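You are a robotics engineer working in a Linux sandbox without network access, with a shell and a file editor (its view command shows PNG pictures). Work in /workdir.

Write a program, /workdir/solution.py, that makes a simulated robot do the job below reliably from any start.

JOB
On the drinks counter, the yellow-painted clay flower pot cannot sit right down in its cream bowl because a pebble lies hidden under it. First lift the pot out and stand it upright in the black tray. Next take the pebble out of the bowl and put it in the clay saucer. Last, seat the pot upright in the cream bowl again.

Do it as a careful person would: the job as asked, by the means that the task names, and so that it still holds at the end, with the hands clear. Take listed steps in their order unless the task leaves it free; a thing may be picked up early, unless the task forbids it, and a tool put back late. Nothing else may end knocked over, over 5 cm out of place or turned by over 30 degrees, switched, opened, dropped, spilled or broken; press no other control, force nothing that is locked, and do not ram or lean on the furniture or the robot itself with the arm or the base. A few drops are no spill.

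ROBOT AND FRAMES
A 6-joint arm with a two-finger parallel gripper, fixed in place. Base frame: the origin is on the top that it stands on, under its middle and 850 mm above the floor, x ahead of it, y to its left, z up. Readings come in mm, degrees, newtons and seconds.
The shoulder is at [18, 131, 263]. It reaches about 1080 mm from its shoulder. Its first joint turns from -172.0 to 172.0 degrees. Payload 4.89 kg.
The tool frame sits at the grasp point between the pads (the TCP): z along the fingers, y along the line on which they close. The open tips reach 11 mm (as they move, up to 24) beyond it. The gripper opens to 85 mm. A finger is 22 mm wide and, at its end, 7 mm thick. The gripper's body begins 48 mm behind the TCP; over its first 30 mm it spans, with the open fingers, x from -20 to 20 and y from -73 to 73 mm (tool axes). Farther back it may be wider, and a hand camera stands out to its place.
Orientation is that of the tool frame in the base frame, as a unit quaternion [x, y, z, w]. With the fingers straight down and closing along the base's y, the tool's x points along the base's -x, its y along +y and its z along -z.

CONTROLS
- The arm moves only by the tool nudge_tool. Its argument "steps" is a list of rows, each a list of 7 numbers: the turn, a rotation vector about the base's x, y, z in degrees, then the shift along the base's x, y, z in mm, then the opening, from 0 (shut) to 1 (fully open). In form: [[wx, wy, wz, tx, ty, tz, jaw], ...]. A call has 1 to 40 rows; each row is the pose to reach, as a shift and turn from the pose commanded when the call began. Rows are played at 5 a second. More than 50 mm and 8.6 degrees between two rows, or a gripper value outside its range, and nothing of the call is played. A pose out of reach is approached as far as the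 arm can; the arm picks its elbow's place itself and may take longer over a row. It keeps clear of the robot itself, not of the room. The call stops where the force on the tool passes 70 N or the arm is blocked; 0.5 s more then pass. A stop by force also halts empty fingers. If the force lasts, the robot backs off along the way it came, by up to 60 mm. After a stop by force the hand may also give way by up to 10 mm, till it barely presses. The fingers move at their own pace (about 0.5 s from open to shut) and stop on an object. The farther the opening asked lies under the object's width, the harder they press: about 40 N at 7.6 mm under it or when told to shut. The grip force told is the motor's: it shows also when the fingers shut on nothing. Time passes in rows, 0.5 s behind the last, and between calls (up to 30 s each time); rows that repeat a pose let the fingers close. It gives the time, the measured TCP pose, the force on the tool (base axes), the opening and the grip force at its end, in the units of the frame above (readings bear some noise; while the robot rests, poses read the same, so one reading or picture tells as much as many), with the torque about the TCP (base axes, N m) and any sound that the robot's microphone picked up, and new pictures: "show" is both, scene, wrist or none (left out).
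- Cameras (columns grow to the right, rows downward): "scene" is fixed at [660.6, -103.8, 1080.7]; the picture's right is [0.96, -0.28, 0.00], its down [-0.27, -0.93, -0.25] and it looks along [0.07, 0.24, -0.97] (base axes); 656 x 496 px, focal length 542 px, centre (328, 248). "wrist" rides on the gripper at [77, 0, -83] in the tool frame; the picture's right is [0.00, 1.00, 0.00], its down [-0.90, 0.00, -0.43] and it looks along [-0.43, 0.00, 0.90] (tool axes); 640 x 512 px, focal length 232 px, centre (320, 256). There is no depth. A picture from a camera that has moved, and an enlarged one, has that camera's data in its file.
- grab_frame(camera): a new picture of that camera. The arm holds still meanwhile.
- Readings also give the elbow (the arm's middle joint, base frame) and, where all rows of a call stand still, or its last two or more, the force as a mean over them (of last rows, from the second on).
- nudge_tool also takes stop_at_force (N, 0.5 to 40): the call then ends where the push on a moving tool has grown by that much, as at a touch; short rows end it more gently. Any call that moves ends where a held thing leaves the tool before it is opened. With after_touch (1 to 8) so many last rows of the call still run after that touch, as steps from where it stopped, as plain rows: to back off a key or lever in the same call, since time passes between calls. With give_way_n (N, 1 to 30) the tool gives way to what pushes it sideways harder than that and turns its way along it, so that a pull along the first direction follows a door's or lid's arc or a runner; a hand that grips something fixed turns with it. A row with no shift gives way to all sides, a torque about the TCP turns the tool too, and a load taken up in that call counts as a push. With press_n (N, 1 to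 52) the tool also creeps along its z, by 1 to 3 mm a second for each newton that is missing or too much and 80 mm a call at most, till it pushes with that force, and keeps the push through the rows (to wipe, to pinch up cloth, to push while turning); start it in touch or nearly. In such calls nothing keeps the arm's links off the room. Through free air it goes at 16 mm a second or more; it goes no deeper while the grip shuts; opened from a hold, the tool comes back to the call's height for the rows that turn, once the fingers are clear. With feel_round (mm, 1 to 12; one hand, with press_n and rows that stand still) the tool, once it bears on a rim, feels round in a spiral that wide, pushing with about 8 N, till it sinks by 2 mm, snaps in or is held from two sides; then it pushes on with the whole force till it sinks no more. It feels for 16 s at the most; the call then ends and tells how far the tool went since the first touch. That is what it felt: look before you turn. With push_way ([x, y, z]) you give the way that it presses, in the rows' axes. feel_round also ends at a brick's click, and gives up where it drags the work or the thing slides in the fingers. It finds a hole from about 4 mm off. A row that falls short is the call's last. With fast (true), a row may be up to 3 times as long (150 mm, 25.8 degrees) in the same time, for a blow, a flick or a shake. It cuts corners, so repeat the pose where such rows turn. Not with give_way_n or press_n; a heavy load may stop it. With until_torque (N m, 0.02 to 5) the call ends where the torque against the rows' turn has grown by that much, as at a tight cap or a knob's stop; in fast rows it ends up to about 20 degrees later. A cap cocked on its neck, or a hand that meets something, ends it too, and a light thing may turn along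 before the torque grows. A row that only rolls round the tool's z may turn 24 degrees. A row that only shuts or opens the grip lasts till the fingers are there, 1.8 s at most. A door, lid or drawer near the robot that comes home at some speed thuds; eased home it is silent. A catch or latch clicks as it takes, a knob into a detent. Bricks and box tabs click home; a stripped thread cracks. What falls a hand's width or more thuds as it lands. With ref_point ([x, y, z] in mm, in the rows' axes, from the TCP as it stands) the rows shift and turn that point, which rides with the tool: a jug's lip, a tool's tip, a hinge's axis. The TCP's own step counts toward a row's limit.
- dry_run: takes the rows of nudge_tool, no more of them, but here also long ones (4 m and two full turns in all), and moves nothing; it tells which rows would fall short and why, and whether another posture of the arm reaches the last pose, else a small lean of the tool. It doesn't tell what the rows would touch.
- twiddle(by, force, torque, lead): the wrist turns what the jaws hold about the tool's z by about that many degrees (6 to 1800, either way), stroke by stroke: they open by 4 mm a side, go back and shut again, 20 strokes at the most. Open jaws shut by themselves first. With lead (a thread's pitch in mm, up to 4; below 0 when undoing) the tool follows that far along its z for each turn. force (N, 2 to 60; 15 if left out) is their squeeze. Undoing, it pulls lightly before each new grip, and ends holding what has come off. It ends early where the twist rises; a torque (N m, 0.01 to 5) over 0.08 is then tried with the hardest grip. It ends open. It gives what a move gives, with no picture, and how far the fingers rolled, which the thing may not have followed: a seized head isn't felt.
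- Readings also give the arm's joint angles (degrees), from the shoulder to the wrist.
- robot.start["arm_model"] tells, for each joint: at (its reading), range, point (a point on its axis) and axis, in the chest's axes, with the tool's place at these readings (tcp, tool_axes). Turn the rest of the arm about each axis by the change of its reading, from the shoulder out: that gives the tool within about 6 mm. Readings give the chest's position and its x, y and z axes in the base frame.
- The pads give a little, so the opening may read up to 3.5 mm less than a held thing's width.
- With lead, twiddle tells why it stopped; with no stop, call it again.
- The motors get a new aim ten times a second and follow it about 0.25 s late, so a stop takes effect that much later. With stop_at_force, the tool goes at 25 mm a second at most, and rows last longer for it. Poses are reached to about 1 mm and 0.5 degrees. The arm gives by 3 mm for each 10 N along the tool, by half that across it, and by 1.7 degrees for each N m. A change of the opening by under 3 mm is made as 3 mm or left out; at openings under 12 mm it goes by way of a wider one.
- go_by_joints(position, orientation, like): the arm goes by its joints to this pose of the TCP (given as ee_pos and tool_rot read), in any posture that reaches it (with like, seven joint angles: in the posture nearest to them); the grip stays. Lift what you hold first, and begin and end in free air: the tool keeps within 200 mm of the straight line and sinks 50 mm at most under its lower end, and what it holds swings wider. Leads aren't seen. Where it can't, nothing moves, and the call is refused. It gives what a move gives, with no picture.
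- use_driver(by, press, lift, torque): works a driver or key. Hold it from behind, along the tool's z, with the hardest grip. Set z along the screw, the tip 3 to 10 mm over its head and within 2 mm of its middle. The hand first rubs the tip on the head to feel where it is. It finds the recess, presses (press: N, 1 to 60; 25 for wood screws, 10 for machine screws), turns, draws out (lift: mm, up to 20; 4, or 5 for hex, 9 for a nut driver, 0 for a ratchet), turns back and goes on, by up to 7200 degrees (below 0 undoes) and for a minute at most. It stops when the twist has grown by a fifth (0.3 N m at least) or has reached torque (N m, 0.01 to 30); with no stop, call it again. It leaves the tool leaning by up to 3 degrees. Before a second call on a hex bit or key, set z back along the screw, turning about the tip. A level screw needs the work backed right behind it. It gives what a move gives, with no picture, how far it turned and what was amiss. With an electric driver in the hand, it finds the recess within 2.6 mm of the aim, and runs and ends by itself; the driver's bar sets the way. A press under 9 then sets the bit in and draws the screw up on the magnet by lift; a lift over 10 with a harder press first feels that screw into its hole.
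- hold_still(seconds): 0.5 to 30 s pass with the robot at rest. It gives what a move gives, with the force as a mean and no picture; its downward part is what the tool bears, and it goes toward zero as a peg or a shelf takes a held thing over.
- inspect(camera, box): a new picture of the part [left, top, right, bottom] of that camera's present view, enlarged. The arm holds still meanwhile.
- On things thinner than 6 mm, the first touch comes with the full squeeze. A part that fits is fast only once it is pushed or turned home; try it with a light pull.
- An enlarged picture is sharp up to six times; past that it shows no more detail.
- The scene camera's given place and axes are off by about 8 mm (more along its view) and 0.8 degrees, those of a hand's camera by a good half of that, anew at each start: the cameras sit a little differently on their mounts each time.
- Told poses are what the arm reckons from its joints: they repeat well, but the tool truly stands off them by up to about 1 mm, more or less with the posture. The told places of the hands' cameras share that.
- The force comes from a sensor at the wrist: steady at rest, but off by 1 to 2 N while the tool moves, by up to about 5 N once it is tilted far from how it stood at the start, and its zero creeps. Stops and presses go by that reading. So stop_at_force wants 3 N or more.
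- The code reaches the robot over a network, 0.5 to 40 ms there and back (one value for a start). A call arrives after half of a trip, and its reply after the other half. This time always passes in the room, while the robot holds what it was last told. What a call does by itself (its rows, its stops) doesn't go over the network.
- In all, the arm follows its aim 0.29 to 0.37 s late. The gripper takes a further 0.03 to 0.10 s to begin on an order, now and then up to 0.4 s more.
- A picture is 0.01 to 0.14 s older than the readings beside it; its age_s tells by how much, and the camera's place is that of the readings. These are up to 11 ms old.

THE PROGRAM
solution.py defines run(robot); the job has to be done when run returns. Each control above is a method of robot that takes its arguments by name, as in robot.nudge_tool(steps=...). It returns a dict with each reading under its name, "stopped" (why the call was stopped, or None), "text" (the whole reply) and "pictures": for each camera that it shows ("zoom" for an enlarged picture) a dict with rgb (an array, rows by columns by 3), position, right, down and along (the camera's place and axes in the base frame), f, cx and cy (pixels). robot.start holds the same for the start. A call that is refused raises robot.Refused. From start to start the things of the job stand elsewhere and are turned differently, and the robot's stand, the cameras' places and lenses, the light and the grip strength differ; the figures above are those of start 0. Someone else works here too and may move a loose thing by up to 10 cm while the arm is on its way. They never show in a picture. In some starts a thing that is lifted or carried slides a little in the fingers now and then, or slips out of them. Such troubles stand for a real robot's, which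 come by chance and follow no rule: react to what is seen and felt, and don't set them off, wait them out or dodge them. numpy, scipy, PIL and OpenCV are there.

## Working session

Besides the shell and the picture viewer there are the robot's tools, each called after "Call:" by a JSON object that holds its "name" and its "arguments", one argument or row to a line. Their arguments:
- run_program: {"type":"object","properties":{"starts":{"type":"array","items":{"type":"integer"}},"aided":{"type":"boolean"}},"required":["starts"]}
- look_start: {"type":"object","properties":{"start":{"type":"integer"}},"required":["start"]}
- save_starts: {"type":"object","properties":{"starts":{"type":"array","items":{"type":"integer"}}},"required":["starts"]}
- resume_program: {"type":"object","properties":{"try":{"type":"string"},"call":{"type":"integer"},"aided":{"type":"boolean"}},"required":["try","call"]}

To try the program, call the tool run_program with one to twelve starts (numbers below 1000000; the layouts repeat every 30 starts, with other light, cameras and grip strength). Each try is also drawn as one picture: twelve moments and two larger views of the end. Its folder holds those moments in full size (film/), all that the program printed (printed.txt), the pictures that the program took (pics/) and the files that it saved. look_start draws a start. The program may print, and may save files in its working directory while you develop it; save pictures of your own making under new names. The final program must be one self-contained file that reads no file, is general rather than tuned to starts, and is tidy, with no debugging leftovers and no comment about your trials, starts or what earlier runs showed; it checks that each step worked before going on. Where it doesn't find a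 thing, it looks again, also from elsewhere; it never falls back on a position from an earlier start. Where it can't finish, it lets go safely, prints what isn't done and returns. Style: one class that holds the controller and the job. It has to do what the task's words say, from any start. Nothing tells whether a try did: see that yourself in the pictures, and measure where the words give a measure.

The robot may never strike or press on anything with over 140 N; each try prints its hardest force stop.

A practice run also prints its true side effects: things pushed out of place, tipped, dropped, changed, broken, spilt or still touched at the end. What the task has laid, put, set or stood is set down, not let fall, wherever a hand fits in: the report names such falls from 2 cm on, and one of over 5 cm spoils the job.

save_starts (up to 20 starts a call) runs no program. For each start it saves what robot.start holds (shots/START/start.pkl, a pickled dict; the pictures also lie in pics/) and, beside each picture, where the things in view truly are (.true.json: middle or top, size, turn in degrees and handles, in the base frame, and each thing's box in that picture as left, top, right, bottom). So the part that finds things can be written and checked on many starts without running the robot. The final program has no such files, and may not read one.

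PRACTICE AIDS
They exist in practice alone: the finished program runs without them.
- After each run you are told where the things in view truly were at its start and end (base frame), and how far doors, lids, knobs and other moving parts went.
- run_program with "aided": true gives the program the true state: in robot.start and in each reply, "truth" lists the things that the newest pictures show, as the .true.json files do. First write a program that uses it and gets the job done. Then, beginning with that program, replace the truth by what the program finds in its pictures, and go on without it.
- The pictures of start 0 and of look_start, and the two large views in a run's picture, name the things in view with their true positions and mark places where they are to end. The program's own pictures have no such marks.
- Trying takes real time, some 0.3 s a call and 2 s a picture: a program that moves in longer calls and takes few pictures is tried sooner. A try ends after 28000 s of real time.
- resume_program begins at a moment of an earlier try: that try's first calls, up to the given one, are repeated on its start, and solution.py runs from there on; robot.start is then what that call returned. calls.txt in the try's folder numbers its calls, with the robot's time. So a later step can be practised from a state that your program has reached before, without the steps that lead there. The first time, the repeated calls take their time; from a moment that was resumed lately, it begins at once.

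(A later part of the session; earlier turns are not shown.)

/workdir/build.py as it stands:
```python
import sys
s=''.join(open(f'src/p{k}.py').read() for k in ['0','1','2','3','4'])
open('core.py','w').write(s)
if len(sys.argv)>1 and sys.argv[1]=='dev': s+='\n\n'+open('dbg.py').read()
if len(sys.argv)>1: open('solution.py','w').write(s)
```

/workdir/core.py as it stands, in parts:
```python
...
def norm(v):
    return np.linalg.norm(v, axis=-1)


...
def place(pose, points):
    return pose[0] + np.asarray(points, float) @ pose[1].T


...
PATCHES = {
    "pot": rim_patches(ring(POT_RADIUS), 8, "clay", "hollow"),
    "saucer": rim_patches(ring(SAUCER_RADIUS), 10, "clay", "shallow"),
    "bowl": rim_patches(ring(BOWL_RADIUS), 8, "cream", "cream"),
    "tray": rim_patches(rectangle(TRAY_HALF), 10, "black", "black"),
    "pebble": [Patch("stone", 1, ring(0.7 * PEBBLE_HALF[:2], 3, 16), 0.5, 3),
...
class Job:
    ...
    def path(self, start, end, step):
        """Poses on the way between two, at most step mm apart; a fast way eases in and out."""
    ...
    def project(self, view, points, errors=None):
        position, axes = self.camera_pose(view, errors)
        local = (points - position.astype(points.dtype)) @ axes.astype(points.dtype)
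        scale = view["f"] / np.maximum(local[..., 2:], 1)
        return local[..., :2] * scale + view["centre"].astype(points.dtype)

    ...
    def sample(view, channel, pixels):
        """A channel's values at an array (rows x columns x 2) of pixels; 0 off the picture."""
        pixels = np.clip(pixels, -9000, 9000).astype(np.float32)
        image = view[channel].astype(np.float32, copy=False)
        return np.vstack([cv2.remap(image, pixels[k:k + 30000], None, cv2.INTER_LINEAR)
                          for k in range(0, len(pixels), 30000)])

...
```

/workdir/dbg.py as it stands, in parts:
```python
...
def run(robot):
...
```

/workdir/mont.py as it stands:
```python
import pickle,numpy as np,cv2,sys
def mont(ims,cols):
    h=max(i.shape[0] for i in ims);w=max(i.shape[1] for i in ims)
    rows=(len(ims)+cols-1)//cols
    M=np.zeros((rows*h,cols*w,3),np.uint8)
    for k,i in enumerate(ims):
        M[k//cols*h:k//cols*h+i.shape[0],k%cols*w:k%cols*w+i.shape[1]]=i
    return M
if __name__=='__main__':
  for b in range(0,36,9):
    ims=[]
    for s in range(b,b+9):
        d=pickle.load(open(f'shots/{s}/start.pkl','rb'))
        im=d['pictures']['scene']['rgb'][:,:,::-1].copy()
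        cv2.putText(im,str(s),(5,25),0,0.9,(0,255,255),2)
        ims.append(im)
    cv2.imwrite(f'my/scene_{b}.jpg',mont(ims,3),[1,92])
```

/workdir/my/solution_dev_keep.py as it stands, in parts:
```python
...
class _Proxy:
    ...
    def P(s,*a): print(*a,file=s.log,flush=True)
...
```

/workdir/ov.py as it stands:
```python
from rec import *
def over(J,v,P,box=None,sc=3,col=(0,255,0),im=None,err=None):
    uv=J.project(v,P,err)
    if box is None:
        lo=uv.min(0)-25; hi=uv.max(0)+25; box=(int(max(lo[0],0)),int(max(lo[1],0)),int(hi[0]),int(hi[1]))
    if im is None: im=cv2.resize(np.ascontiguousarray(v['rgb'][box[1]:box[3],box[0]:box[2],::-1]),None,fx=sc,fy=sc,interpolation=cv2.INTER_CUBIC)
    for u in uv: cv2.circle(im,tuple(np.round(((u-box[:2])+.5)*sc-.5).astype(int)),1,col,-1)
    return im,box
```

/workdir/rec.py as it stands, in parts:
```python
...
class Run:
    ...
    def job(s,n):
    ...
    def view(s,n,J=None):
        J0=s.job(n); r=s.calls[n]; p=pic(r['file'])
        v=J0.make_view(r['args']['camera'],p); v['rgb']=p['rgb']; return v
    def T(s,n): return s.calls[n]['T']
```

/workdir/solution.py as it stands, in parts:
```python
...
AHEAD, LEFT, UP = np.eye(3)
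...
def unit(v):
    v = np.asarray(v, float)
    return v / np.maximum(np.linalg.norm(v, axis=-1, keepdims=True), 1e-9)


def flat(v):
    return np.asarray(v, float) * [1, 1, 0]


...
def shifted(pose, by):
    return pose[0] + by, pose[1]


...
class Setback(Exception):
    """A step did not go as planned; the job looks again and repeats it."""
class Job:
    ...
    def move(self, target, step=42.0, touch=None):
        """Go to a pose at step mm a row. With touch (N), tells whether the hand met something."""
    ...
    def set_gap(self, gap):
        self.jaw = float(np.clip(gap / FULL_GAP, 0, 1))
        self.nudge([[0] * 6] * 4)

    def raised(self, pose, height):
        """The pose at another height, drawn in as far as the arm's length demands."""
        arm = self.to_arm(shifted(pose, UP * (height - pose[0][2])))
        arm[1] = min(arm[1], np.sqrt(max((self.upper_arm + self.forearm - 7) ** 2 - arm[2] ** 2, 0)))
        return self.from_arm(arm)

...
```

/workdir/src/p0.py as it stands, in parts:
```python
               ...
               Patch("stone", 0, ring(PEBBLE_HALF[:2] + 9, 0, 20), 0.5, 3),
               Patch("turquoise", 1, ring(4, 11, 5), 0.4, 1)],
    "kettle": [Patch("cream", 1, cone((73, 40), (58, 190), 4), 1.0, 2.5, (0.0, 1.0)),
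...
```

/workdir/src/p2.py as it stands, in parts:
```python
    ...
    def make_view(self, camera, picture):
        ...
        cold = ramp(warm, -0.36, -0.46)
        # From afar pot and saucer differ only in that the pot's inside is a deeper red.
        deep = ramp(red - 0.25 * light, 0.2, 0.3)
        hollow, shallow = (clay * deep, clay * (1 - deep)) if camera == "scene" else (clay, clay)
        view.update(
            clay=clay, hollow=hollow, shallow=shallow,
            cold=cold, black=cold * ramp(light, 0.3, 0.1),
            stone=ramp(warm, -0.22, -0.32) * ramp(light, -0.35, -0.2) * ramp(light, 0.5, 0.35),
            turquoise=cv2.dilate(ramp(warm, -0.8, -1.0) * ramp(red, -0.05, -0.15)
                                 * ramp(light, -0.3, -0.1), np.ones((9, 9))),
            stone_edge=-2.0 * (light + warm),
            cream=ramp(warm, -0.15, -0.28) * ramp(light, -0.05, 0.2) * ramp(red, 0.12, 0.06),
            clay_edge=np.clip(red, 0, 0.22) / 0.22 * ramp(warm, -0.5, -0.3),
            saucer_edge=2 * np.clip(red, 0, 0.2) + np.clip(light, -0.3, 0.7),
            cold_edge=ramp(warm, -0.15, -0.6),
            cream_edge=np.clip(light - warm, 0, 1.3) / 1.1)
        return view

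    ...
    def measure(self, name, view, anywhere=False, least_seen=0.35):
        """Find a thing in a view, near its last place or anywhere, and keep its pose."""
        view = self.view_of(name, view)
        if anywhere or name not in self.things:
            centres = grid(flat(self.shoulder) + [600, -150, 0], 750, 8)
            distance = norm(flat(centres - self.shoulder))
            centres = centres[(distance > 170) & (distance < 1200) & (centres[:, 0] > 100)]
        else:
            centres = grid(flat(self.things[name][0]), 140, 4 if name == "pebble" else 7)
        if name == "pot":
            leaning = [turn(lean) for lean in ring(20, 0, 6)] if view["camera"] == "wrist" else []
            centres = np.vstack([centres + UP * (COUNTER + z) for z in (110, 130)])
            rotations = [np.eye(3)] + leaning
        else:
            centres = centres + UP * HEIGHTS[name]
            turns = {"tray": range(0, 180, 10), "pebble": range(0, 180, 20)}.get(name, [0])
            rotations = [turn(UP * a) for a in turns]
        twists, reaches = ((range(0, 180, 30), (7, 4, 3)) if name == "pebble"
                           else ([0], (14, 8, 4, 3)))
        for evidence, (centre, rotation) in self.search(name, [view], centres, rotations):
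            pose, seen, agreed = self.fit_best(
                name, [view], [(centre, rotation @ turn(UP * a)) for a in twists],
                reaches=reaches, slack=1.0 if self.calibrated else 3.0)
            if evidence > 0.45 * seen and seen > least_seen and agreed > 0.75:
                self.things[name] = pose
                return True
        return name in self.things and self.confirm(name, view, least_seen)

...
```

View /workdir/my/a.png

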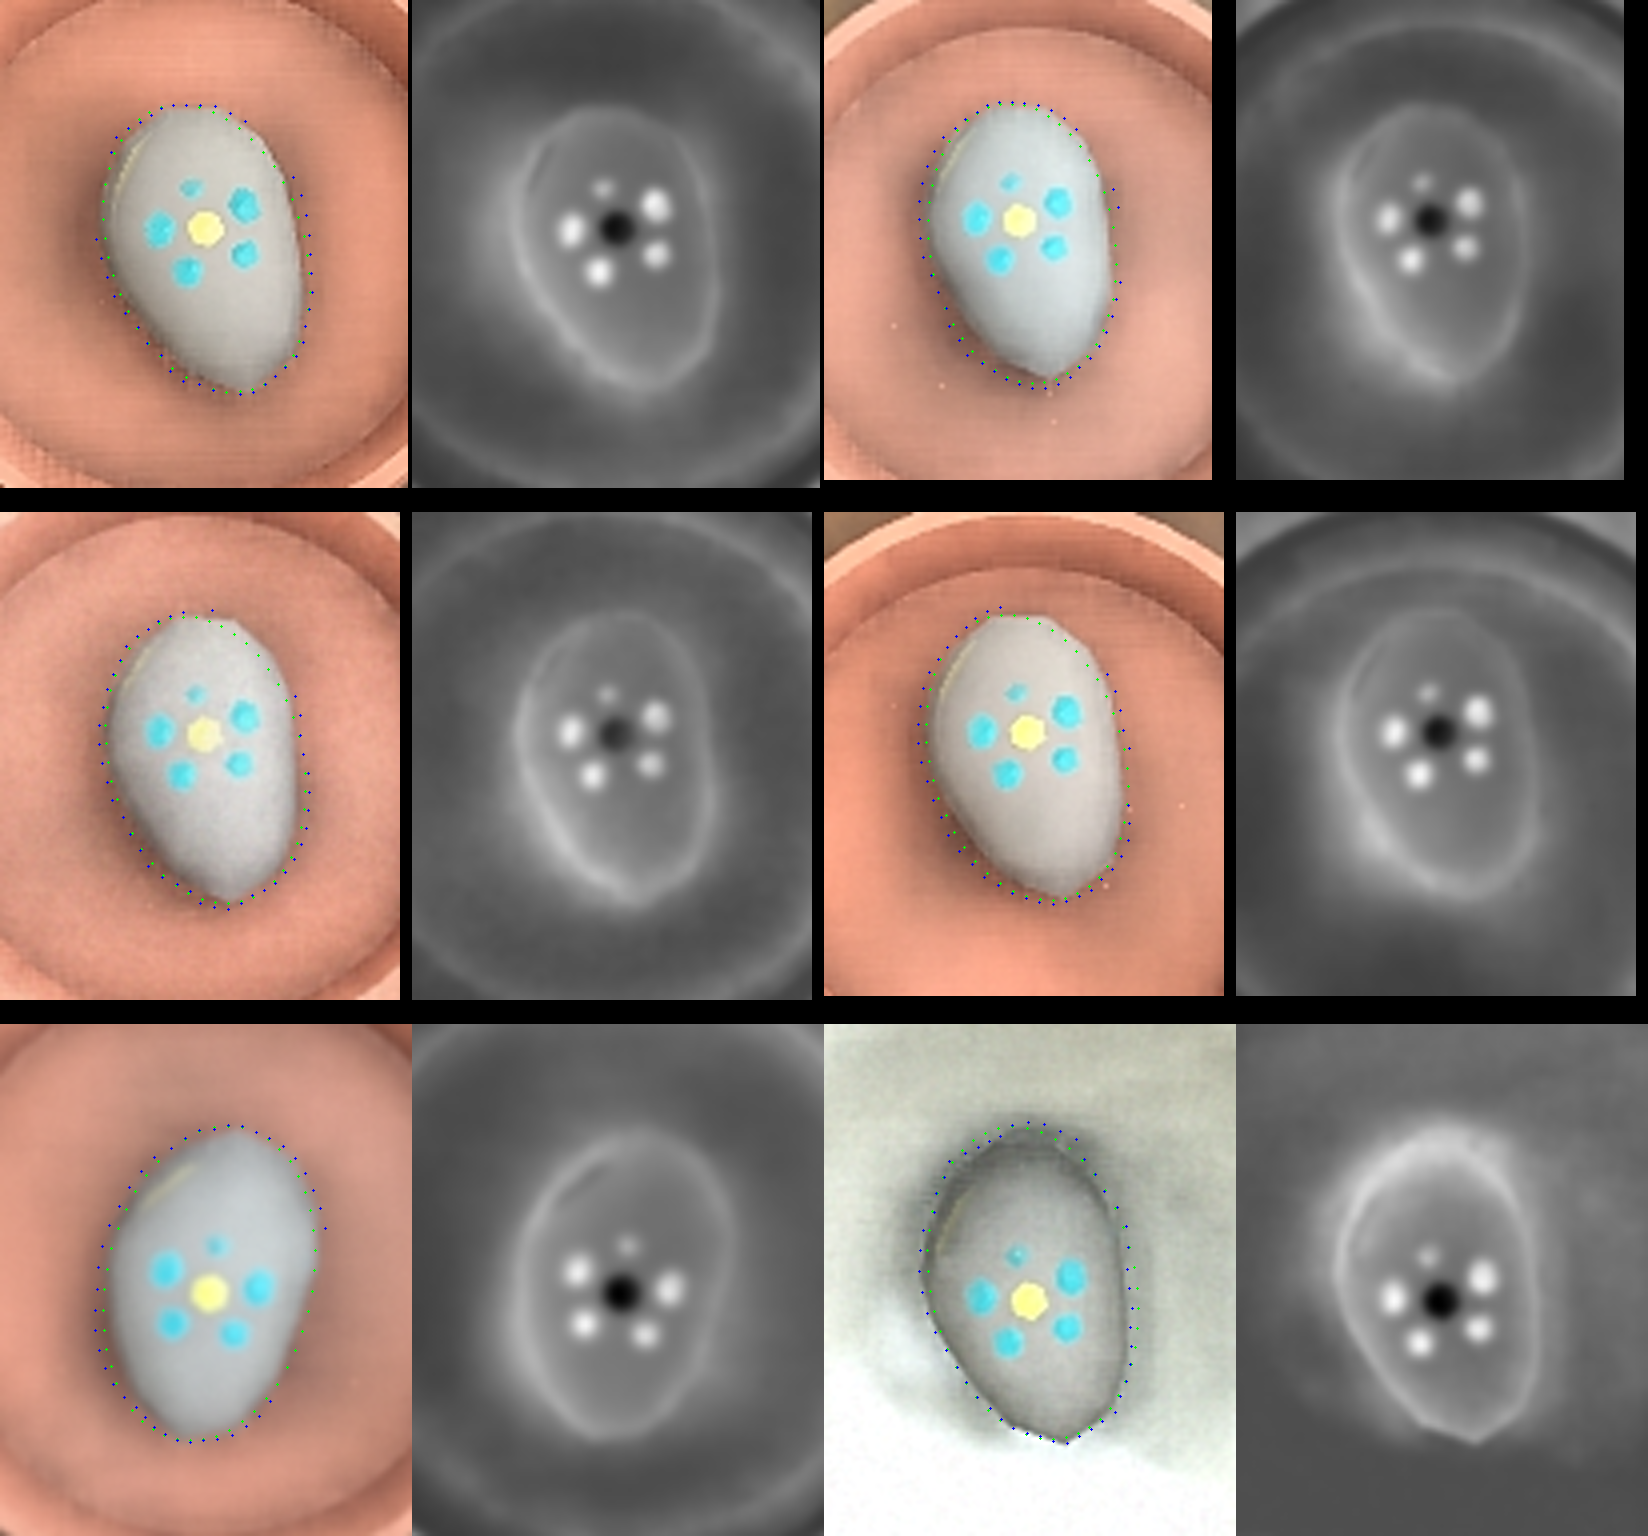

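```bash
cd /workdir && sed -i 's/stone_edge=-2.0 \* (light + warm),/stone_edge=-2.0 * (light + warm) - ramp(warm, -0.25, 0.0),/' src/p2.py && python3 build.py && cat > t13.py <<'E'
from rec import *
import re,sys
from multiprocessing import Pool
def one(d):
    R=Run(os.path.basename(d)); out=[]
    for l in open(d+'/log.txt'):
        m=re.match(r'\s*\[(\d+)\] measure pebble w',l)
        if not m: continue
        n=int(m[1]); J=R.job(n); J.calibrated=True; v=R.view(n); A=[]
        old=J.fit_best
        def g(*a,**k):
            r=old(*a,**k); A.append(r[2]); return r
        J.fit_best=g
        ok=J.measure('pebble',v); t=R.T(n)['pebble']; P=J.things['pebble']
        yaw=(np.degrees(np.arctan2(P[1][1,0],P[1][0,0]))-t['yaw']+90)%180-90
        out.append((t['centre'][2]>47,ok,A[-1],norm((P[0]-t['centre'])[:2]),yaw,d,n))
    return out
if __name__=='__main__':
    res=sum(Pool(8).map(one,sorted(glob.glob('runs/009*')+glob.glob('runs/010*'))),[])
    for s in (False,True):
        r=[x for x in res if x[0]==s]
        print('saucer' if s else 'bowl',len(r),'ok',sum(x[1] for x in r),'agree',np.round(sorted(x[2] for x in r)[:10],2).tolist(),'err',np.sort([x[3] for x in r])[-5:],'yaw',np.sort([abs(x[4]) for x in r])[-5:])
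    print([x for x in res if x[2]<0.86])
E
nproc; time OMP_NUM_THREADS=1 python3 t13.py
```

```text
2
bowl 85 ok 85 agree [0.79, 0.85, 0.85, 0.85, 0.85, 0.85, 0.85, 0.88, 0.88, 0.88] err [4.6 4.6 4.7 5.  5.2] yaw [3.9 4.5 5.2 7.7 8.7]
saucer 24 ok 24 agree [0.98, 1.0, 1.0, 1.0, 1.0, 1.0, 1.0, 1.0, 1.0, 1.0] err [2.5 2.8 2.9 3.  3.6] yaw [1.  1.1 1.2 1.4 1.6]
[(False, True, np.float64(0.8541666666666666), np.float64(3.3295810077006025), np.float64(1.2287213433136799), 'runs/009_start0', 43), (False, True, np.float64(0.8541666666666666), np.float64(3.202895804419143), np.float64(-0.20528125139941267), 'runs/009_start0', 46), (False, True, np.float64(0.7916666666666666), np.float64(2.4043386080027913), np.float64(-0.6078859451025522), 'runs/009_start1', 41), (False, True, np.float64(0.8541666666666666), np.float64(2.1328641257149217), np.float64(-0.6570371335742209), 'runs/009_start2', 41), (False, True, np.float64(0.8541666666666666), np.float64(3.103362401451344), np.float64(0.7495435005257463), 'runs/010_start0', 46), (False, True, np.float64(0.8541666666666666), np.float64(2.233416011310677), np.float64(-0.3644290971841997), 'runs/010_start17', 42), (False, True, np.float64(0.8541666666666666), np.float64(2.156625988712045), np.float64(2.0219039820002678), 'runs/010_start17', 45)]
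real	0m14.699s
user	0m26.949s
sys	0m0.943s
```

```bash
cd /workdir && cat > t14.py <<'E'
from rec import *
import re,sys
from multiprocessing import Pool
def one(d):
    R=Run(os.path.basename(d)); out=[]
    ns=[n for n,c in R.calls.items() if 'file' in c and not c['holding']]
    for n in ns[::3]:
        J=R.job(n); J.calibrated=True; v=R.view(n); A=[]; E=[]
        old=J.fit_best; olds=J.search
        def g(*a,**k):
            r=old(*a,**k); A.append(r); return r[0],r[1],0
        def h(*a,**k):
            r=olds(*a,**k); E.extend(r); return r
        J.fit_best=g; J.search=h; J.things.pop('pebble',None)
        J.measure('pebble',v,anywhere=True); t=R.T(n).get('pebble')
        for (e,_),(p,s,a) in zip(E,A):
            true=t is not None and norm((p[0]-t['centre'])[:2])<12
            out.append((true,v['camera'],round(e,2),round(s,2),round(a,2),d[5:],n,p[0][:2].round()))
    return out
if __name__=='__main__':
    res=sum(Pool(2).map(one,sorted(glob.glob('runs/010*'))),[])
    pickle.dump(res,open('my/t14.pkl','wb'))
    f=[x for x in res if not x[0] and x[2]>0.45*x[3] and x[3]>0.35]
    print(len(res),len(f))
    for x in sorted(f,key=lambda x:-x[4])[:14]: print(*x)
    print('true')
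    for x in sorted([x for x in res if x[0]],key=lambda x:x[2])[:12]: print(*x)
E
time OMP_NUM_THREADS=1 python3 t14.py
```

```text
279 129
False wrist 0.46 0.44 1.0 010_start17 35 [937. 300.]
False wrist 0.62 0.44 1.0 010_start6 14 [ 511. -730.]
False wrist 0.54 0.52 1.0 010_start6 14 [1203.  299.]
False wrist 0.58 0.52 0.96 010_start19 69 [ 834. -285.]
False wrist 0.4 0.42 0.95 010_start14 8 [ 906. -504.]
False wrist 0.3 0.38 0.94 010_start12 8 [1073. -647.]
False wrist 0.57 0.56 0.93 010_start18 15 [1139.  317.]
False wrist 0.39 0.5 0.92 010_start11 8 [1154.  285.]
False wrist 0.44 0.5 0.92 010_start6 8 [1064.  232.]
False wrist 0.42 0.48 0.91 010_start13 35 [ 701. -200.]
False wrist 0.52 0.56 0.89 010_start11 36 [963. 313.]
False wrist 0.52 0.58 0.89 010_start17 14 [1130.  314.]
False wrist 0.67 0.71 0.88 010_start12 15 [1058. -602.]
False wrist 0.39 0.46 0.86 010_start14 8 [ 604. -863.]
true
True wrist 0.47 0.83 0.9 010_start17 35 [786.  79.]
True wrist 0.49 1.0 0.96 010_start14 41 [ 633. -523.]
True wrist 0.53 1.0 0.75 010_start15 35 [690.  77.]
True wrist 0.68 0.79 1.0 010_start0 118 [1110.   81.]
True wrist 0.69 1.0 0.88 010_start0 36 [900.  79.]
True wrist 0.76 1.0 0.9 010_start12 41 [ 673. -560.]
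True wrist 0.78 1.0 0.9 010_start15 40 [694.  80.]
True wrist 0.79 1.0 0.9 010_start0 41 [902.  79.]
True wrist 0.79 1.0 0.96 010_start11 41 [887.  77.]
True wrist 0.8 1.0 1.0 010_start0 55 [895.  67.]
True scene 0.8 1.0 1.0 010_start0 108 [1110.   81.]
True wrist 0.81 1.0 0.98 010_start15 54 [695.  69.]
real	0m40.153s
user	1m12.258s
sys	0m1.850s
```

```bash
cd /workdir && python3 - <<'E'
import pickle
res=pickle.load(open('my/t14.pkl','rb'))
f=[x for x in res if not x[0] and x[3]>0.7]
print(len(f))
for x in sorted(f,key=lambda x:-x[4])[:10]: print(*x)
print()
for x in sorted(f,key=lambda x:-x[2])[:10]: print(*x)
E
grep -h "measure pebble w" runs/010*/log.txt | grep -o " s[01]\.[0-9]*a" | sort | uniq -c
```

```text
166
False wrist 0.67 0.71 0.88 010_start12 15 [1058. -602.]
False wrist 0.33 0.88 0.86 010_start16 8 [1116. -408.]
False wrist 0.44 0.73 0.86 010_start17 8 [1107.  292.]
False wrist 0.45 0.81 0.82 010_start13 8 [1078.  296.]
False wrist 0.43 0.81 0.82 010_start18 8 [1110.  295.]
False wrist 0.37 1.0 0.81 010_start17 69 [ 711. -185.]
False wrist 0.39 1.0 0.79 010_start0 8 [1123. -308.]
False wrist 0.65 0.81 0.77 010_start0 15 [1185.  315.]
False wrist 0.49 1.0 0.77 010_start15 8 [934. 243.]
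False wrist 0.63 0.92 0.77 010_start17 8 [1000.  248.]

False wrist 0.73 0.88 0.71 010_start11 8 [1050.  242.]
False wrist 0.71 0.88 0.52 010_start13 35 [727. 244.]
False wrist 0.68 1.0 0.31 010_start16 35 [ 572. -499.]
False wrist 0.67 0.71 0.88 010_start12 15 [1058. -602.]
False scene 0.67 1.0 0.54 010_start16 1 [239.  49.]
False wrist 0.65 0.81 0.77 010_start0 15 [1185.  315.]
False scene 0.65 1.0 0.5 010_start14 1 [ 485. -678.]
False wrist 0.64 0.75 0.44 010_start6 61 [1167.  -19.]
False wrist 0.63 0.77 0.27 010_start12 70 [ 379. -308.]
False wrist 0.63 0.71 0.47 010_start14 41 [ 800. -768.]
      1  s0.85a
      1  s0.90a
      3  s0.92a
      3  s0.94a
      1  s0.96a
    179  s1.00a
```

```bash
cd /workdir && python3 - <<'E'
def sub(f,a,b):
    s=open(f).read(); assert s.count(a)==1,(f,a,s.count(a)); open(f,'w').write(s.replace(a,b))
sub('src/p2.py','''        twists, reaches = ((range(0, 180, 30), (7, 4, 3)) if name == "pebble"
                           else ([0], (14, 8, 4, 3)))
''','''        twists, reaches = [0], (14, 8, 4, 3)
        if name == "pebble":        # small, uneven and of a common colour
            twists, reaches, least_seen = range(0, 180, 30), (7, 4, 3), 0.75
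''')
sub('src/p2.py','''            if evidence > 0.45 * seen and seen > least_seen and agreed > 0.75:
''','''            matches = (evidence + agreed > 1.45 if name == "pebble"
                       else evidence > 0.45 * seen and agreed > 0.75)
            if matches and seen > least_seen:
''')
s=open('t13.py').read()
s=s.replace("J.fit_best=g\n","J.fit_best=g; E=[]; olds=J.search\n        def h(*a,**k):\n            r=olds(*a,**k); E.extend(r); return r\n        J.search=h\n").replace("ok,A[-1],","ok,A[0]+E[0][0],").replace("<0.86","<1.6")
open('t13.py','w').write(s)
E
python3 build.py; OMP_NUM_THREADS=1 python3 t13.py
```

```text
bowl 85 ok 85 agree [1.55, 1.64, 1.65, 1.67, 1.69, 1.69, 1.69, 1.69, 1.7, 1.7] err [4.6 4.6 4.7 5.  5.2] yaw [3.9 4.5 5.2 7.7 8.7]
saucer 24 ok 24 agree [2.01, 2.06, 2.07, 2.07, 2.11, 2.12, 2.13, 2.13, 2.13, 2.14] err [2.5 2.8 2.9 3.  3.6] yaw [1.  1.1 1.2 1.4 1.6]
[(False, True, np.float64(1.546112964550654), np.float64(3.8198245297143), np.float64(-0.6608064886102056), 'runs/010_start15', 45)]
```

```bash
cd /workdir && cat > t15.py <<'E'
from ov import *
import re
rows=[]
for d in sorted(glob.glob('runs/009*')+glob.glob('runs/010*')):
    R=Run(os.path.basename(d))
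    ns=[int(m[1]) for l in open(d+'/log.txt') for m in [re.match(r'\s*\[(\d+)\] measure pebble w',l)] if m][:2]
    for n in ns:
        J=R.job(n+1); v=R.view(n); P=J.things['pebble']
        parts=[]
        for p in PATCHES['pebble']:
            px=J.project(v,place(P,p.points))[None]
            parts.append(np.abs(J.sample(v,p.colour,px)-p.wanted).mean())
        rows.append((sum(parts[:2]),parts,d,n,J,v,P))
rows.sort(key=lambda r:-r[0]); ims=[]
for r in rows[:12]: print(np.round(r[1],2).tolist(),r[2],r[3])
for _,_,d,n,J,v,P in rows[:6]:
    im,b=over(J,v,place(P,np.vstack([p.points for p in PATCHES['pebble']])),sc=2); ims.append(im)
    c=cv2.resize((255*v['stone'])[b[1]:b[3],b[0]:b[2]].astype(np.uint8),None,fx=2,fy=2); ims.append(cv2.cvtColor(c,cv2.COLOR_GRAY2BGR))
cv2.imwrite('my/a.png',mont(ims,4))
E
python3 t15.py
```

```text
[0.0, 0.6800000071525574, 0.2199999988079071] runs/009_start7 44
[0.0, 0.6700000166893005, 0.3700000047683716] runs/009_start8 44
[0.0, 0.6399999856948853, 0.5799999833106995] runs/010_start15 45
[0.0, 0.6100000143051147, 0.33000001311302185] runs/009_start20 44
[0.0, 0.5699999928474426, 0.11999999731779099] runs/009_start7 41
[0.0, 0.5600000023841858, 0.10000000149011612] runs/009_start3 44
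[0.0, 0.550000011920929, 0.20999999344348907] runs/009_start2 44
[0.0, 0.550000011920929, 0.41999998688697815] runs/009_start29 46
[0.0, 0.5400000214576721, 0.23000000417232513] runs/009_start2 41
[0.0, 0.5299999713897705, 0.3499999940395355] runs/009_start6 46
[0.0, 0.5299999713897705, 0.38999998569488525] runs/010_start13 45
[0.0, 0.5199999809265137, 0.23000000417232513] runs/009_start29 43
```

View /workdir/my/a.png

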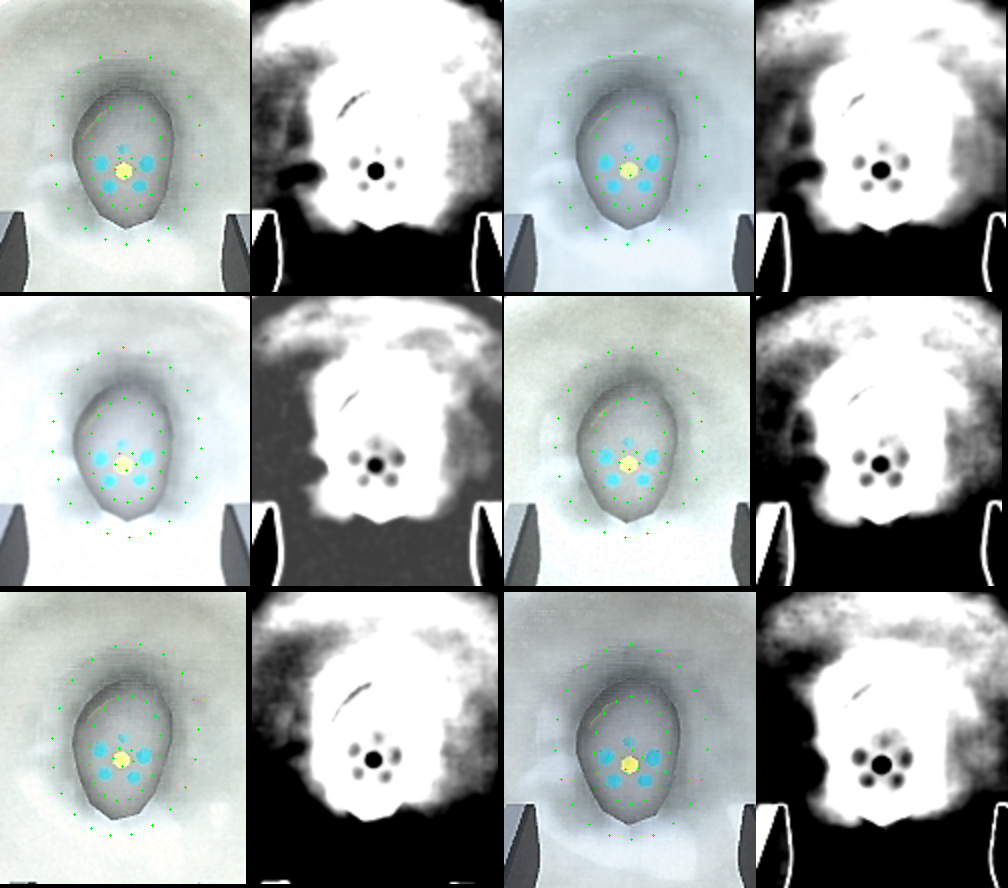

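```bash
cd /workdir && sed -i 's/Patch("turquoise", 1, ring(4, 11, 5), 0.4, 1)/Patch("turquoise", 1, ring(6.5, 11, 10), 0.8, 1)/' src/p0.py && sed -i 's/ramp(warm, -0.8, -1.0) \* ramp(red, -0.05, -0.15)/ramp(warm, -0.7, -0.85) * ramp(red, -0.05, -0.15)/' src/p2.py && python3 build.py; OMP_NUM_THREADS=1 python3 t13.py; OMP_NUM_THREADS=1 python3 t14.py >/dev/null; python3 - <<'E'
import pickle
res=pickle.load(open('/workdir/my/t14.pkl','rb'))
f=[x for x in res if not x[0] and x[3]>0.75]
print(len(f))
for x in sorted(f,key=lambda x:-x[4]-x[2])[:6]: print(*x)
print('true')
for x in sorted([x for x in res if x[0]],key=lambda x:x[2]+x[4])[:6]: print(*x)
E
```

```text
bowl 85 ok 85 agree [1.95, 1.99, 2.0, 2.0, 2.01, 2.03, 2.04, 2.05, 2.05, 2.07] err [4.6 4.6 4.7 5.  5.2] yaw [2.9 3.2 4.  8.2 9.4]
saucer 24 ok 24 agree [2.51, 2.54, 2.56, 2.59, 2.59, 2.6, 2.6, 2.6, 2.62, 2.64] err [2.5 2.8 2.9 3.  3.7] yaw [1.2 1.2 1.7 1.7 1.7]
[]
129
False scene 1.18 1.0 0.54 010_start12 1 [127. 195.]
False scene 1.13 1.0 0.54 010_start16 1 [239.  49.]
False scene 0.99 1.0 0.58 010_start12 1 [146. 155.]
False scene 0.69 1.0 0.83 010_start16 1 [217. -48.]
False wrist 0.73 0.88 0.71 010_start11 8 [1050.  242.]
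False wrist 0.65 0.81 0.77 010_start0 15 [1185.  315.]
true
True wrist 0.42 1.0 0.25 010_start13 35 [757.  77.]
True wrist 0.77 1.0 0.31 010_start6 35 [864.  47.]
True wrist 0.63 1.0 0.75 010_start15 35 [690.  77.]
True wrist 1.05 1.0 0.42 010_start16 35 [ 579. -510.]
True wrist 0.83 1.0 0.71 010_start12 36 [ 673. -562.]
True wrist 0.55 0.52 1.0 010_start18 36 [763.  78.]
```

```bash
cd /workdir && python3 - <<'E'
def sub(f,a,b):
    s=open(f).read(); assert s.count(a)==1,(f,a,s.count(a)); open(f,'w').write(s.replace(a,b))
sub('src/p2.py','(evidence + agreed > 1.45 if name == "pebble"','(evidence + agreed > 1.55 and agreed > 0.65 if name == "pebble"')
sub('dbg.py','''    J.run()
''','''    rng=np.random.default_rng(int(robot.start['pictures']['scene']['rgb'].sum()))
    cnt=collections.Counter()
    def before(fn,act):
        old=getattr(J,fn)
        def g(*a,**k):
            cnt[fn]+=1; act(cnt[fn],*a); return old(*a,**k)
        setattr(J,fn,g)
    def fake(*names):
        for _ in range(200):
            a=rng.uniform(0,6.3); d=rng.uniform(40,100)*np.array([np.cos(a),np.sin(a),0]); c=J.things[names[0]][0]+d
            if all(norm(flat(c-q[0]))>(160 if k in('tray','kettle') or 'tray' in names else 140) for k,q in J.things.items() if k not in names and k!=J.holding and norm(flat(q[0]-J.things[names[0]][0]))>60) and norm(flat(c-J.shoulder))<1090: break
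        else: return
        for k in names:
            if k in J.things: J.things[k]=shifted(J.things[k],d)
        p.P('   FAKE MOVE',names,d)
    once=set()
    def first(key):
        r=key not in once; once.add(key); return r
    if 'A' in FAULT:
        before('pick_pot',lambda n: first(('pp','bowl' in J.things)) and fake('pot',*(['tray'] if 'bowl' in J.things else [])))
        before('put_pot',lambda n,name: first(name) and fake(name))
        before('pick_pebble',lambda n: n==1 and fake('bowl','pebble'))
        before('put_pebble',lambda n: n==1 and fake('saucer'))
    def drop(name):
        J.holding=None; J.set_gap(60); J.gap_=0; p.P('   FAKE DROP',name); raise Setback('fake slip')
    if 'B' in FAULT:
        def act(n):
            if n>1: return
            b,s_=J.things['bowl'][0],J.things['saucer'][0]; u=unit(flat(s_-b)); side=np.cross(UP,u)
            spot=flat(b)+rng.uniform(80,115)*u+rng.uniform(-60,60)*side
            J.move(J.raised(J.pose,150)); J.move((spot+UP*150,J.pose[1])); drop('pebble')
        before('put_pebble',act)
    if 'C' in FAULT:
        before('put_pot',lambda n,name: first('C'+name) and drop('pot'))
    if 'D' in FAULT:
        def act(n,*a): raise Setback('fake failure')
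        before('put_pot' if rng.random()<.5 else 'put_pebble',act)
    J.run()
''')
sub('build.py',"s+='\\n\\n'+open","s+=f'\\n\\nFAULT={(sys.argv[2:] or [\"\"])[0]!r}\\n'+open")
E
cat build.py; python3 build.py dev A && tail -5 solution.py && grep -n "^FAULT" solution.py; cat summ.py
```

```text
import sys
s=''.join(open(f'src/p{k}.py').read() for k in ['0','1','2','3','4'])
open('core.py','w').write(s)
if len(sys.argv)>1 and sys.argv[1]=='dev': s+=f'\n\nFAULT={(sys.argv[2:] or [""])[0]!r}\n'+open('dbg.py').read()
if len(sys.argv)>1: open('solution.py','w').write(s)
        before('put_pot',lambda n,name: first('C'+name) and drop('pot'))
    if 'D' in FAULT:
        def act(n,*a): raise Setback('fake failure')
        before('put_pot' if rng.random()<.5 else 'put_pebble',act)
    J.run()
1041:FAULT='A'
import sys,glob,re,numpy as np
for d in sorted(glob.glob(f'runs/{sys.argv[1]}*'),key=lambda d:(d.split('_')[0],int(d.split('start')[1].split('_')[0]))):
    L=open(d+'/log.txt').read().split('\n'); o={}; cal=False; ev=[]
    for l in L:
        m=re.search(r'\[(\d+)\] (\w+) (\w+) (\w?) ?(True|False)?.*ERR \[([^\]]*)\]',l)
        if m:
            if m[2]=='measure_kettle': cal=True
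            if cal and m[5]=='False': ev.append(f'no {m[3]}{m[4]}@{m[1]}')
            elif cal and not (m[2]=='measure' and m[3]=='pot'):
                k=m[3] if m[2]!='measure_held_pot' else 'held'; e=np.array(m[6].split(),float); o[k]=max(o.get(k,0),np.linalg.norm(e))
        if l.startswith('!!') and 'Done' not in l: ev.append(l[3:70])
        if 'out of reach' in l: ev.append('reach@'+l.split()[0])
        if 'stopped' in l and 'as much as was asked' not in l: ev.append('STOP@'+l.split()[0])
        if re.search('sound|thud|heard',l): ev.append('SOUND@'+l.split()[0])
    print(d[5:],' '.join(f'{k[:4]}{v:.0f}' for k,v in o.items()),'|','; '.join(ev))
```

Call:
{"name": "run_program", "arguments": {
  "starts": [52,53,54,55,57,58],
  "aided": true
}}

```text
start 52: the program ran to its end; ended at 211 s after 131 calls; force stops 0; side effects: none; picture: runs/012_start52/film.png
truly, at the start (base frame, mm): painted flower pot middle [674.0, 129.0, 107.0], turned -89.0 degrees; soil block tray middle [310.0, 7.0, 43.0], turned -58.0 degrees; large clay saucer middle [997.0, 35.0, 41.0], turned -88.0 degrees; snack bowl middle [693.0, 130.0, 61.0], turned -90.0 degrees
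truly, at the end (base frame, mm): painted flower pot middle [692.0, 131.0, 88.0], turned -105.0 degrees; soil block tray middle [310.0, 7.0, 43.0], turned -58.0 degrees; painted pebble middle [999.0, 37.0, 48.0], turned -54.0 degrees; large clay saucer middle [997.0, 35.0, 41.0], turned -88.0 degrees; snack bowl middle [692.0, 131.0, 61.0], turned -92.0 degrees; kettle lid middle [754.0, -161.0, 245.0], turned to -0.0 degrees (shut 0.0, open 82.0); kettle switch middle [702.0, -64.0, 68.0], turned to 0.0 degrees (shut 0.0, open 14.0); kettle middle [727.0, -160.0, 144.0], turned 180.0 degrees; kettle base middle [758.0, -160.0, 42.0], turned 180.0 degrees; drink mats drawer middle [547.0, 86.0, -93.0], slid to 0.0 (shut 0.0, open 330.0)
truly, parts that move: kettle lid turns from 0 (shut) to 82 (open) degrees: -0 at the start, -0 to -0 on the way, -0 at the end; kettle switch turns from 0 (shut) to 14 (open) degrees: 0 at the start, 0 to 0 on the way, 0 at the end; drink mats drawer slides from 0 (shut) to 330 (open) mm: 0 at the start, 0 to 0 on the way, 0 at the end; popcorn maker switch turns from 0 (shut) to 44 (open) degrees: -0 at the start, -0 to -0 on the way, -0 at the end
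Setback: the pot is not where it was
Setback: the pebble is not where it was
Setback: the pot is not where it was
Done: the pebble lies in the saucer and the pot sits upright in the bowl.

start 53: the program ran to its end; ended at 191 s after 126 calls; force stops 0; side effects: none; picture: runs/012_start53/film.png
truly, at the start (base frame, mm): painted flower pot middle [801.0, 79.0, 107.0], turned -89.0 degrees; soil block tray middle [570.0, 71.0, 43.0], turned -154.0 degrees; large clay saucer middle [980.0, 38.0, 41.0], turned -4.0 degrees; snack bowl middle [820.0, 80.0, 61.0], turned -90.0 degrees
truly, at the end (base frame, mm): painted flower pot middle [820.0, 81.0, 88.0], turned -95.0 degrees; soil block tray middle [570.0, 71.0, 43.0], turned -154.0 degrees; painted pebble middle [978.0, 39.0, 48.0], turned -44.0 degrees; large clay saucer middle [980.0, 38.0, 41.0], turned -4.0 degrees; snack bowl middle [820.0, 80.0, 61.0], turned -90.0 degrees; kettle lid middle [805.0, -211.0, 245.0], turned to -0.0 degrees (shut 0.0, open 82.0); kettle switch middle [753.0, -113.0, 68.0], turned to 0.0 degrees (shut 0.0, open 14.0); kettle middle [777.0, -210.0, 144.0], turned -180.0 degrees; kettle base middle [808.0, -210.0, 42.0], turned 180.0 degrees
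truly, parts that move: kettle lid turns from 0 (shut) to 82 (open) degrees: -0 at the start, -0 to -0 on the way, -0 at the end; kettle switch turns from 0 (shut) to 14 (open) degrees: 0 at the start, 0 to 0 on the way, 0 at the end; popcorn maker switch turns from 0 (shut) to 44 (open) degrees: -0 at the start, -0 to -0 on the way, -0 at the end; drink mats drawer slides from 0 (shut) to 330 (open) mm: 0 at the start, 0 to 0 on the way, 0 at the end
Setback: the pot is not where it was
Setback: the pebble is not where it was
Setback: the pot is not where it was
Done: the pebble lies in the saucer and the pot sits upright in the bowl.

start 54: the program ran to its end; ended at 221 s after 140 calls; force stops 0; side effects: none; picture: runs/012_start54/film.png
truly, at the start (base frame, mm): painted flower pot middle [630.0, -432.0, 107.0], turned -134.0 degrees; soil block tray middle [453.0, -165.0, 43.0], turned 112.0 degrees; large clay saucer middle [882.0, -634.0, 41.0], turned 128.0 degrees; snack bowl middle [644.0, -445.0, 61.0], turned -135.0 degrees; patio heater dial middle [177.0, -665.0, 425.0], turned to -0.0 degrees (shut 0.0, open 140.0); festoon dimmer dial middle [255.0, -742.0, 425.0], turned to -0.0 degrees (shut 0.0, open 140.0); kettle lid middle [420.0, -576.0, 245.0], turned to -0.0 degrees (shut 0.0, open 82.0); kettle middle [401.0, -556.0, 144.0], turned 135.0 degrees; kettle base middle [423.0, -578.0, 42.0], turned 135.0 degrees; kettle switch middle [452.0, -471.0, 68.0], turned to 0.0 degrees (shut 0.0, open 14.0)
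truly, at the end (base frame, mm): painted flower pot middle [643.0, -446.0, 88.0], turned -147.0 degrees; soil block tray middle [453.0, -165.0, 43.0], turned 112.0 degrees; painted pebble middle [882.0, -639.0, 48.0], turned -54.0 degrees; large clay saucer middle [882.0, -634.0, 41.0], turned 128.0 degrees; snack bowl middle [643.0, -445.0, 61.0], turned -136.0 degrees; kettle lid middle [420.0, -576.0, 245.0], turned to -0.0 degrees (shut 0.0, open 82.0); kettle switch middle [452.0, -471.0, 68.0], turned to 0.0 degrees (shut 0.0, open 14.0); kettle middle [401.0, -556.0, 144.0], turned 135.0 degrees; kettle base middle [423.0, -578.0, 42.0], turned 135.0 degrees; popcorn maker switch middle [644.0, -790.0, 163.0], turned to -0.0 degrees (shut 0.0, open 44.0)
truly, parts that move: patio heater dial turns from 0 (shut) to 140 (open) degrees: -0 at the start, -0 to -0 on the way, -0 at the end; festoon dimmer dial turns from 0 (shut) to 140 (open) degrees: -0 at the start, -0 to -0 on the way, -0 at the end; kettle lid turns from 0 (shut) to 82 (open) degrees: -0 at the start, -0 to -0 on the way, -0 at the end; kettle switch turns from 0 (shut) to 14 (open) degrees: 0 at the start, 0 to 0 on the way, 0 at the end; popcorn maker switch turns from 0 (shut) to 44 (open) degrees: -0 at the start, -0 to -0 on the way, -0 at the end; spoons drawer slides from 0 (shut) to 330 (open) mm: 0 at the start, 0 to 0 on the way, 0 at the end; drink mats drawer slides from 0 (shut) to 330 (open) mm: 0 at the start, 0 to 0 on the way, 0 at the end
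Setback: the pot is not where it was
Setback: the pebble is not where it was
Setback: the pebble slipped out of the fingers
Setback: the pot is not where it was
Done: the pebble lies in the saucer and the pot sits upright in the bowl.

start 55: the program ran to its end; ended at 206 s after 123 calls; force stops 0; side effects: none; picture: runs/012_start55/film.png
truly, at the start (base frame, mm): painted flower pot middle [628.0, -375.0, 107.0], turned -134.0 degrees; soil block tray middle [373.0, -121.0, 43.0], turned 93.0 degrees; painted pebble middle [644.0, -388.0, 46.0], turned -134.0 degrees; large clay saucer middle [918.0, -547.0, 41.0], turned -134.0 degrees; snack bowl middle [643.0, -388.0, 61.0], turned -135.0 degrees
truly, at the end (base frame, mm): painted flower pot middle [641.0, -388.0, 88.0], turned -138.0 degrees; soil block tray middle [373.0, -121.0, 43.0], turned 93.0 degrees; painted pebble middle [917.0, -547.0, 48.0], turned -59.0 degrees; large clay saucer middle [918.0, -547.0, 41.0], turned -134.0 degrees; snack bowl middle [641.0, -388.0, 61.0], turned -136.0 degrees; kettle lid middle [420.0, -576.0, 245.0], turned to -0.0 degrees (shut 0.0, open 82.0); kettle switch middle [452.0, -471.0, 68.0], turned to 0.0 degrees (shut 0.0, open 14.0); kettle middle [401.0, -556.0, 144.0], turned 135.0 degrees; kettle base middle [423.0, -578.0, 42.0], turned 135.0 degrees; popcorn maker switch middle [644.0, -790.0, 163.0], turned to -0.0 degrees (shut 0.0, open 44.0)
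truly, parts that move: kettle lid turns from 0 (shut) to 82 (open) degrees: -0 at the start, -0 to -0 on the way, -0 at the end; kettle switch turns from 0 (shut) to 14 (open) degrees: 0 at the start, 0 to 0 on the way, 0 at the end; spoons drawer slides from 0 (shut) to 330 (open) mm: 0 at the start, 0 to 0 on the way, 0 at the end; popcorn maker switch turns from 0 (shut) to 44 (open) degrees: -0 at the start, -0 to -0 on the way, -0 at the end; drink mats drawer slides from 0 (shut) to 330 (open) mm: 0 at the start, 0 to 0 on the way, 0 at the end
Setback: the pot is not where it was
Setback: the pebble is not where it was
Setback: the pot is not where it was
Done: the pebble lies in the saucer and the pot sits upright in the bowl.

start 57: the program ran to its end; ended at 201 s after 128 calls; force stops 0; side effects: none; picture: runs/012_start57/film.png
truly, at the start (base frame, mm): painted flower pot middle [780.0, 79.0, 107.0], turned -89.0 degrees; soil block tray middle [483.0, 46.0, 43.0], turned -30.0 degrees; large clay saucer middle [1082.0, 35.0, 41.0], turned -116.0 degrees; snack bowl middle [799.0, 80.0, 61.0], turned -90.0 degrees
truly, at the end (base frame, mm): painted flower pot middle [797.0, 79.0, 88.0], turned -99.0 degrees; soil block tray middle [483.0, 46.0, 43.0], turned -30.0 degrees; painted pebble middle [1082.0, 34.0, 48.0], turned -15.0 degrees; large clay saucer middle [1082.0, 35.0, 41.0], turned -116.0 degrees; snack bowl middle [796.0, 79.0, 61.0], turned -92.0 degrees; kettle lid middle [804.0, -211.0, 245.0], turned to -0.0 degrees (shut 0.0, open 82.0); kettle switch middle [752.0, -114.0, 68.0], turned to 0.0 degrees (shut 0.0, open 14.0); kettle middle [776.0, -210.0, 144.0], turned 180.0 degrees; kettle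 base middle [808.0, -210.0, 42.0], turned 180.0 degrees
truly, parts that move: kettle lid turns from 0 (shut) to 82 (open) degrees: -0 at the start, -0 to -0 on the way, -0 at the end; kettle switch turns from 0 (shut) to 14 (open) degrees: 0 at the start, 0 to 0 on the way, 0 at the end; drink mats drawer slides from 0 (shut) to 330 (open) mm: 0 at the start, 0 to 0 on the way, 0 at the end; popcorn maker switch turns from 0 (shut) to 44 (open) degrees: -0 at the start, -0 to -0 on the way, -0 at the end; spoons drawer slides from 0 (shut) to 330 (open) mm: 0 at the start, 0 to 0 on the way, 0 at the end
Setback: the pot is not where it was
Setback: the pebble is not where it was
Setback: the pot is not where it was
Done: the pebble lies in the saucer and the pot sits upright in the bowl.

start 58: the program ran to its end; ended at 209 s after 133 calls; force stops 0; side effects: none; picture: runs/012_start58/film.png
truly, at the start (base frame, mm): painted flower pot middle [706.0, 129.0, 107.0], turned -89.0 degrees; soil block tray middle [558.0, 87.0, 43.0], turned -91.0 degrees; large clay saucer middle [989.0, 63.0, 41.0], turned 107.0 degrees; snack bowl middle [725.0, 130.0, 61.0], turned -90.0 degrees
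truly, at the end (base frame, mm): painted flower pot middle [727.0, 132.0, 88.0], turned -95.0 degrees; soil block tray middle [558.0, 87.0, 43.0], turned -91.0 degrees; painted pebble middle [1001.0, 63.0, 48.0], turned -66.0 degrees; large clay saucer middle [989.0, 63.0, 41.0], turned 107.0 degrees; snack bowl middle [726.0, 132.0, 61.0], turned -89.0 degrees; kettle lid middle [805.0, -161.0, 245.0], turned to -0.0 degrees (shut 0.0, open 82.0); kettle switch middle [753.0, -63.0, 68.0], turned to 0.0 degrees (shut 0.0, open 14.0); kettle middle [777.0, -160.0, 144.0], turned -180.0 degrees; kettle base middle [808.0, -160.0, 42.0], turned 180.0 degrees
truly, parts that move: kettle lid turns from 0 (shut) to 82 (open) degrees: -0 at the start, -0 to -0 on the way, -0 at the end; kettle switch turns from 0 (shut) to 14 (open) degrees: 0 at the start, 0 to 0 on the way, 0 at the end; drink mats drawer slides from 0 (shut) to 330 (open) mm: 0 at the start, 0 to 0 on the way, 0 at the end; popcorn maker switch turns from 0 (shut) to 44 (open) degrees: -0 at the start, -0 to -0 on the way, -0 at the end; spoons drawer slides from 0 (shut) to 330 (open) mm: 0 at the start, 0 to 0 on the way, 0 at the end
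Setback: the pot is not where it was
Setback: the pebble is not where it was
Setback: the pot is not where it was
Done: the pebble lies in the saucer and the pot sits upright in the bowl.
```

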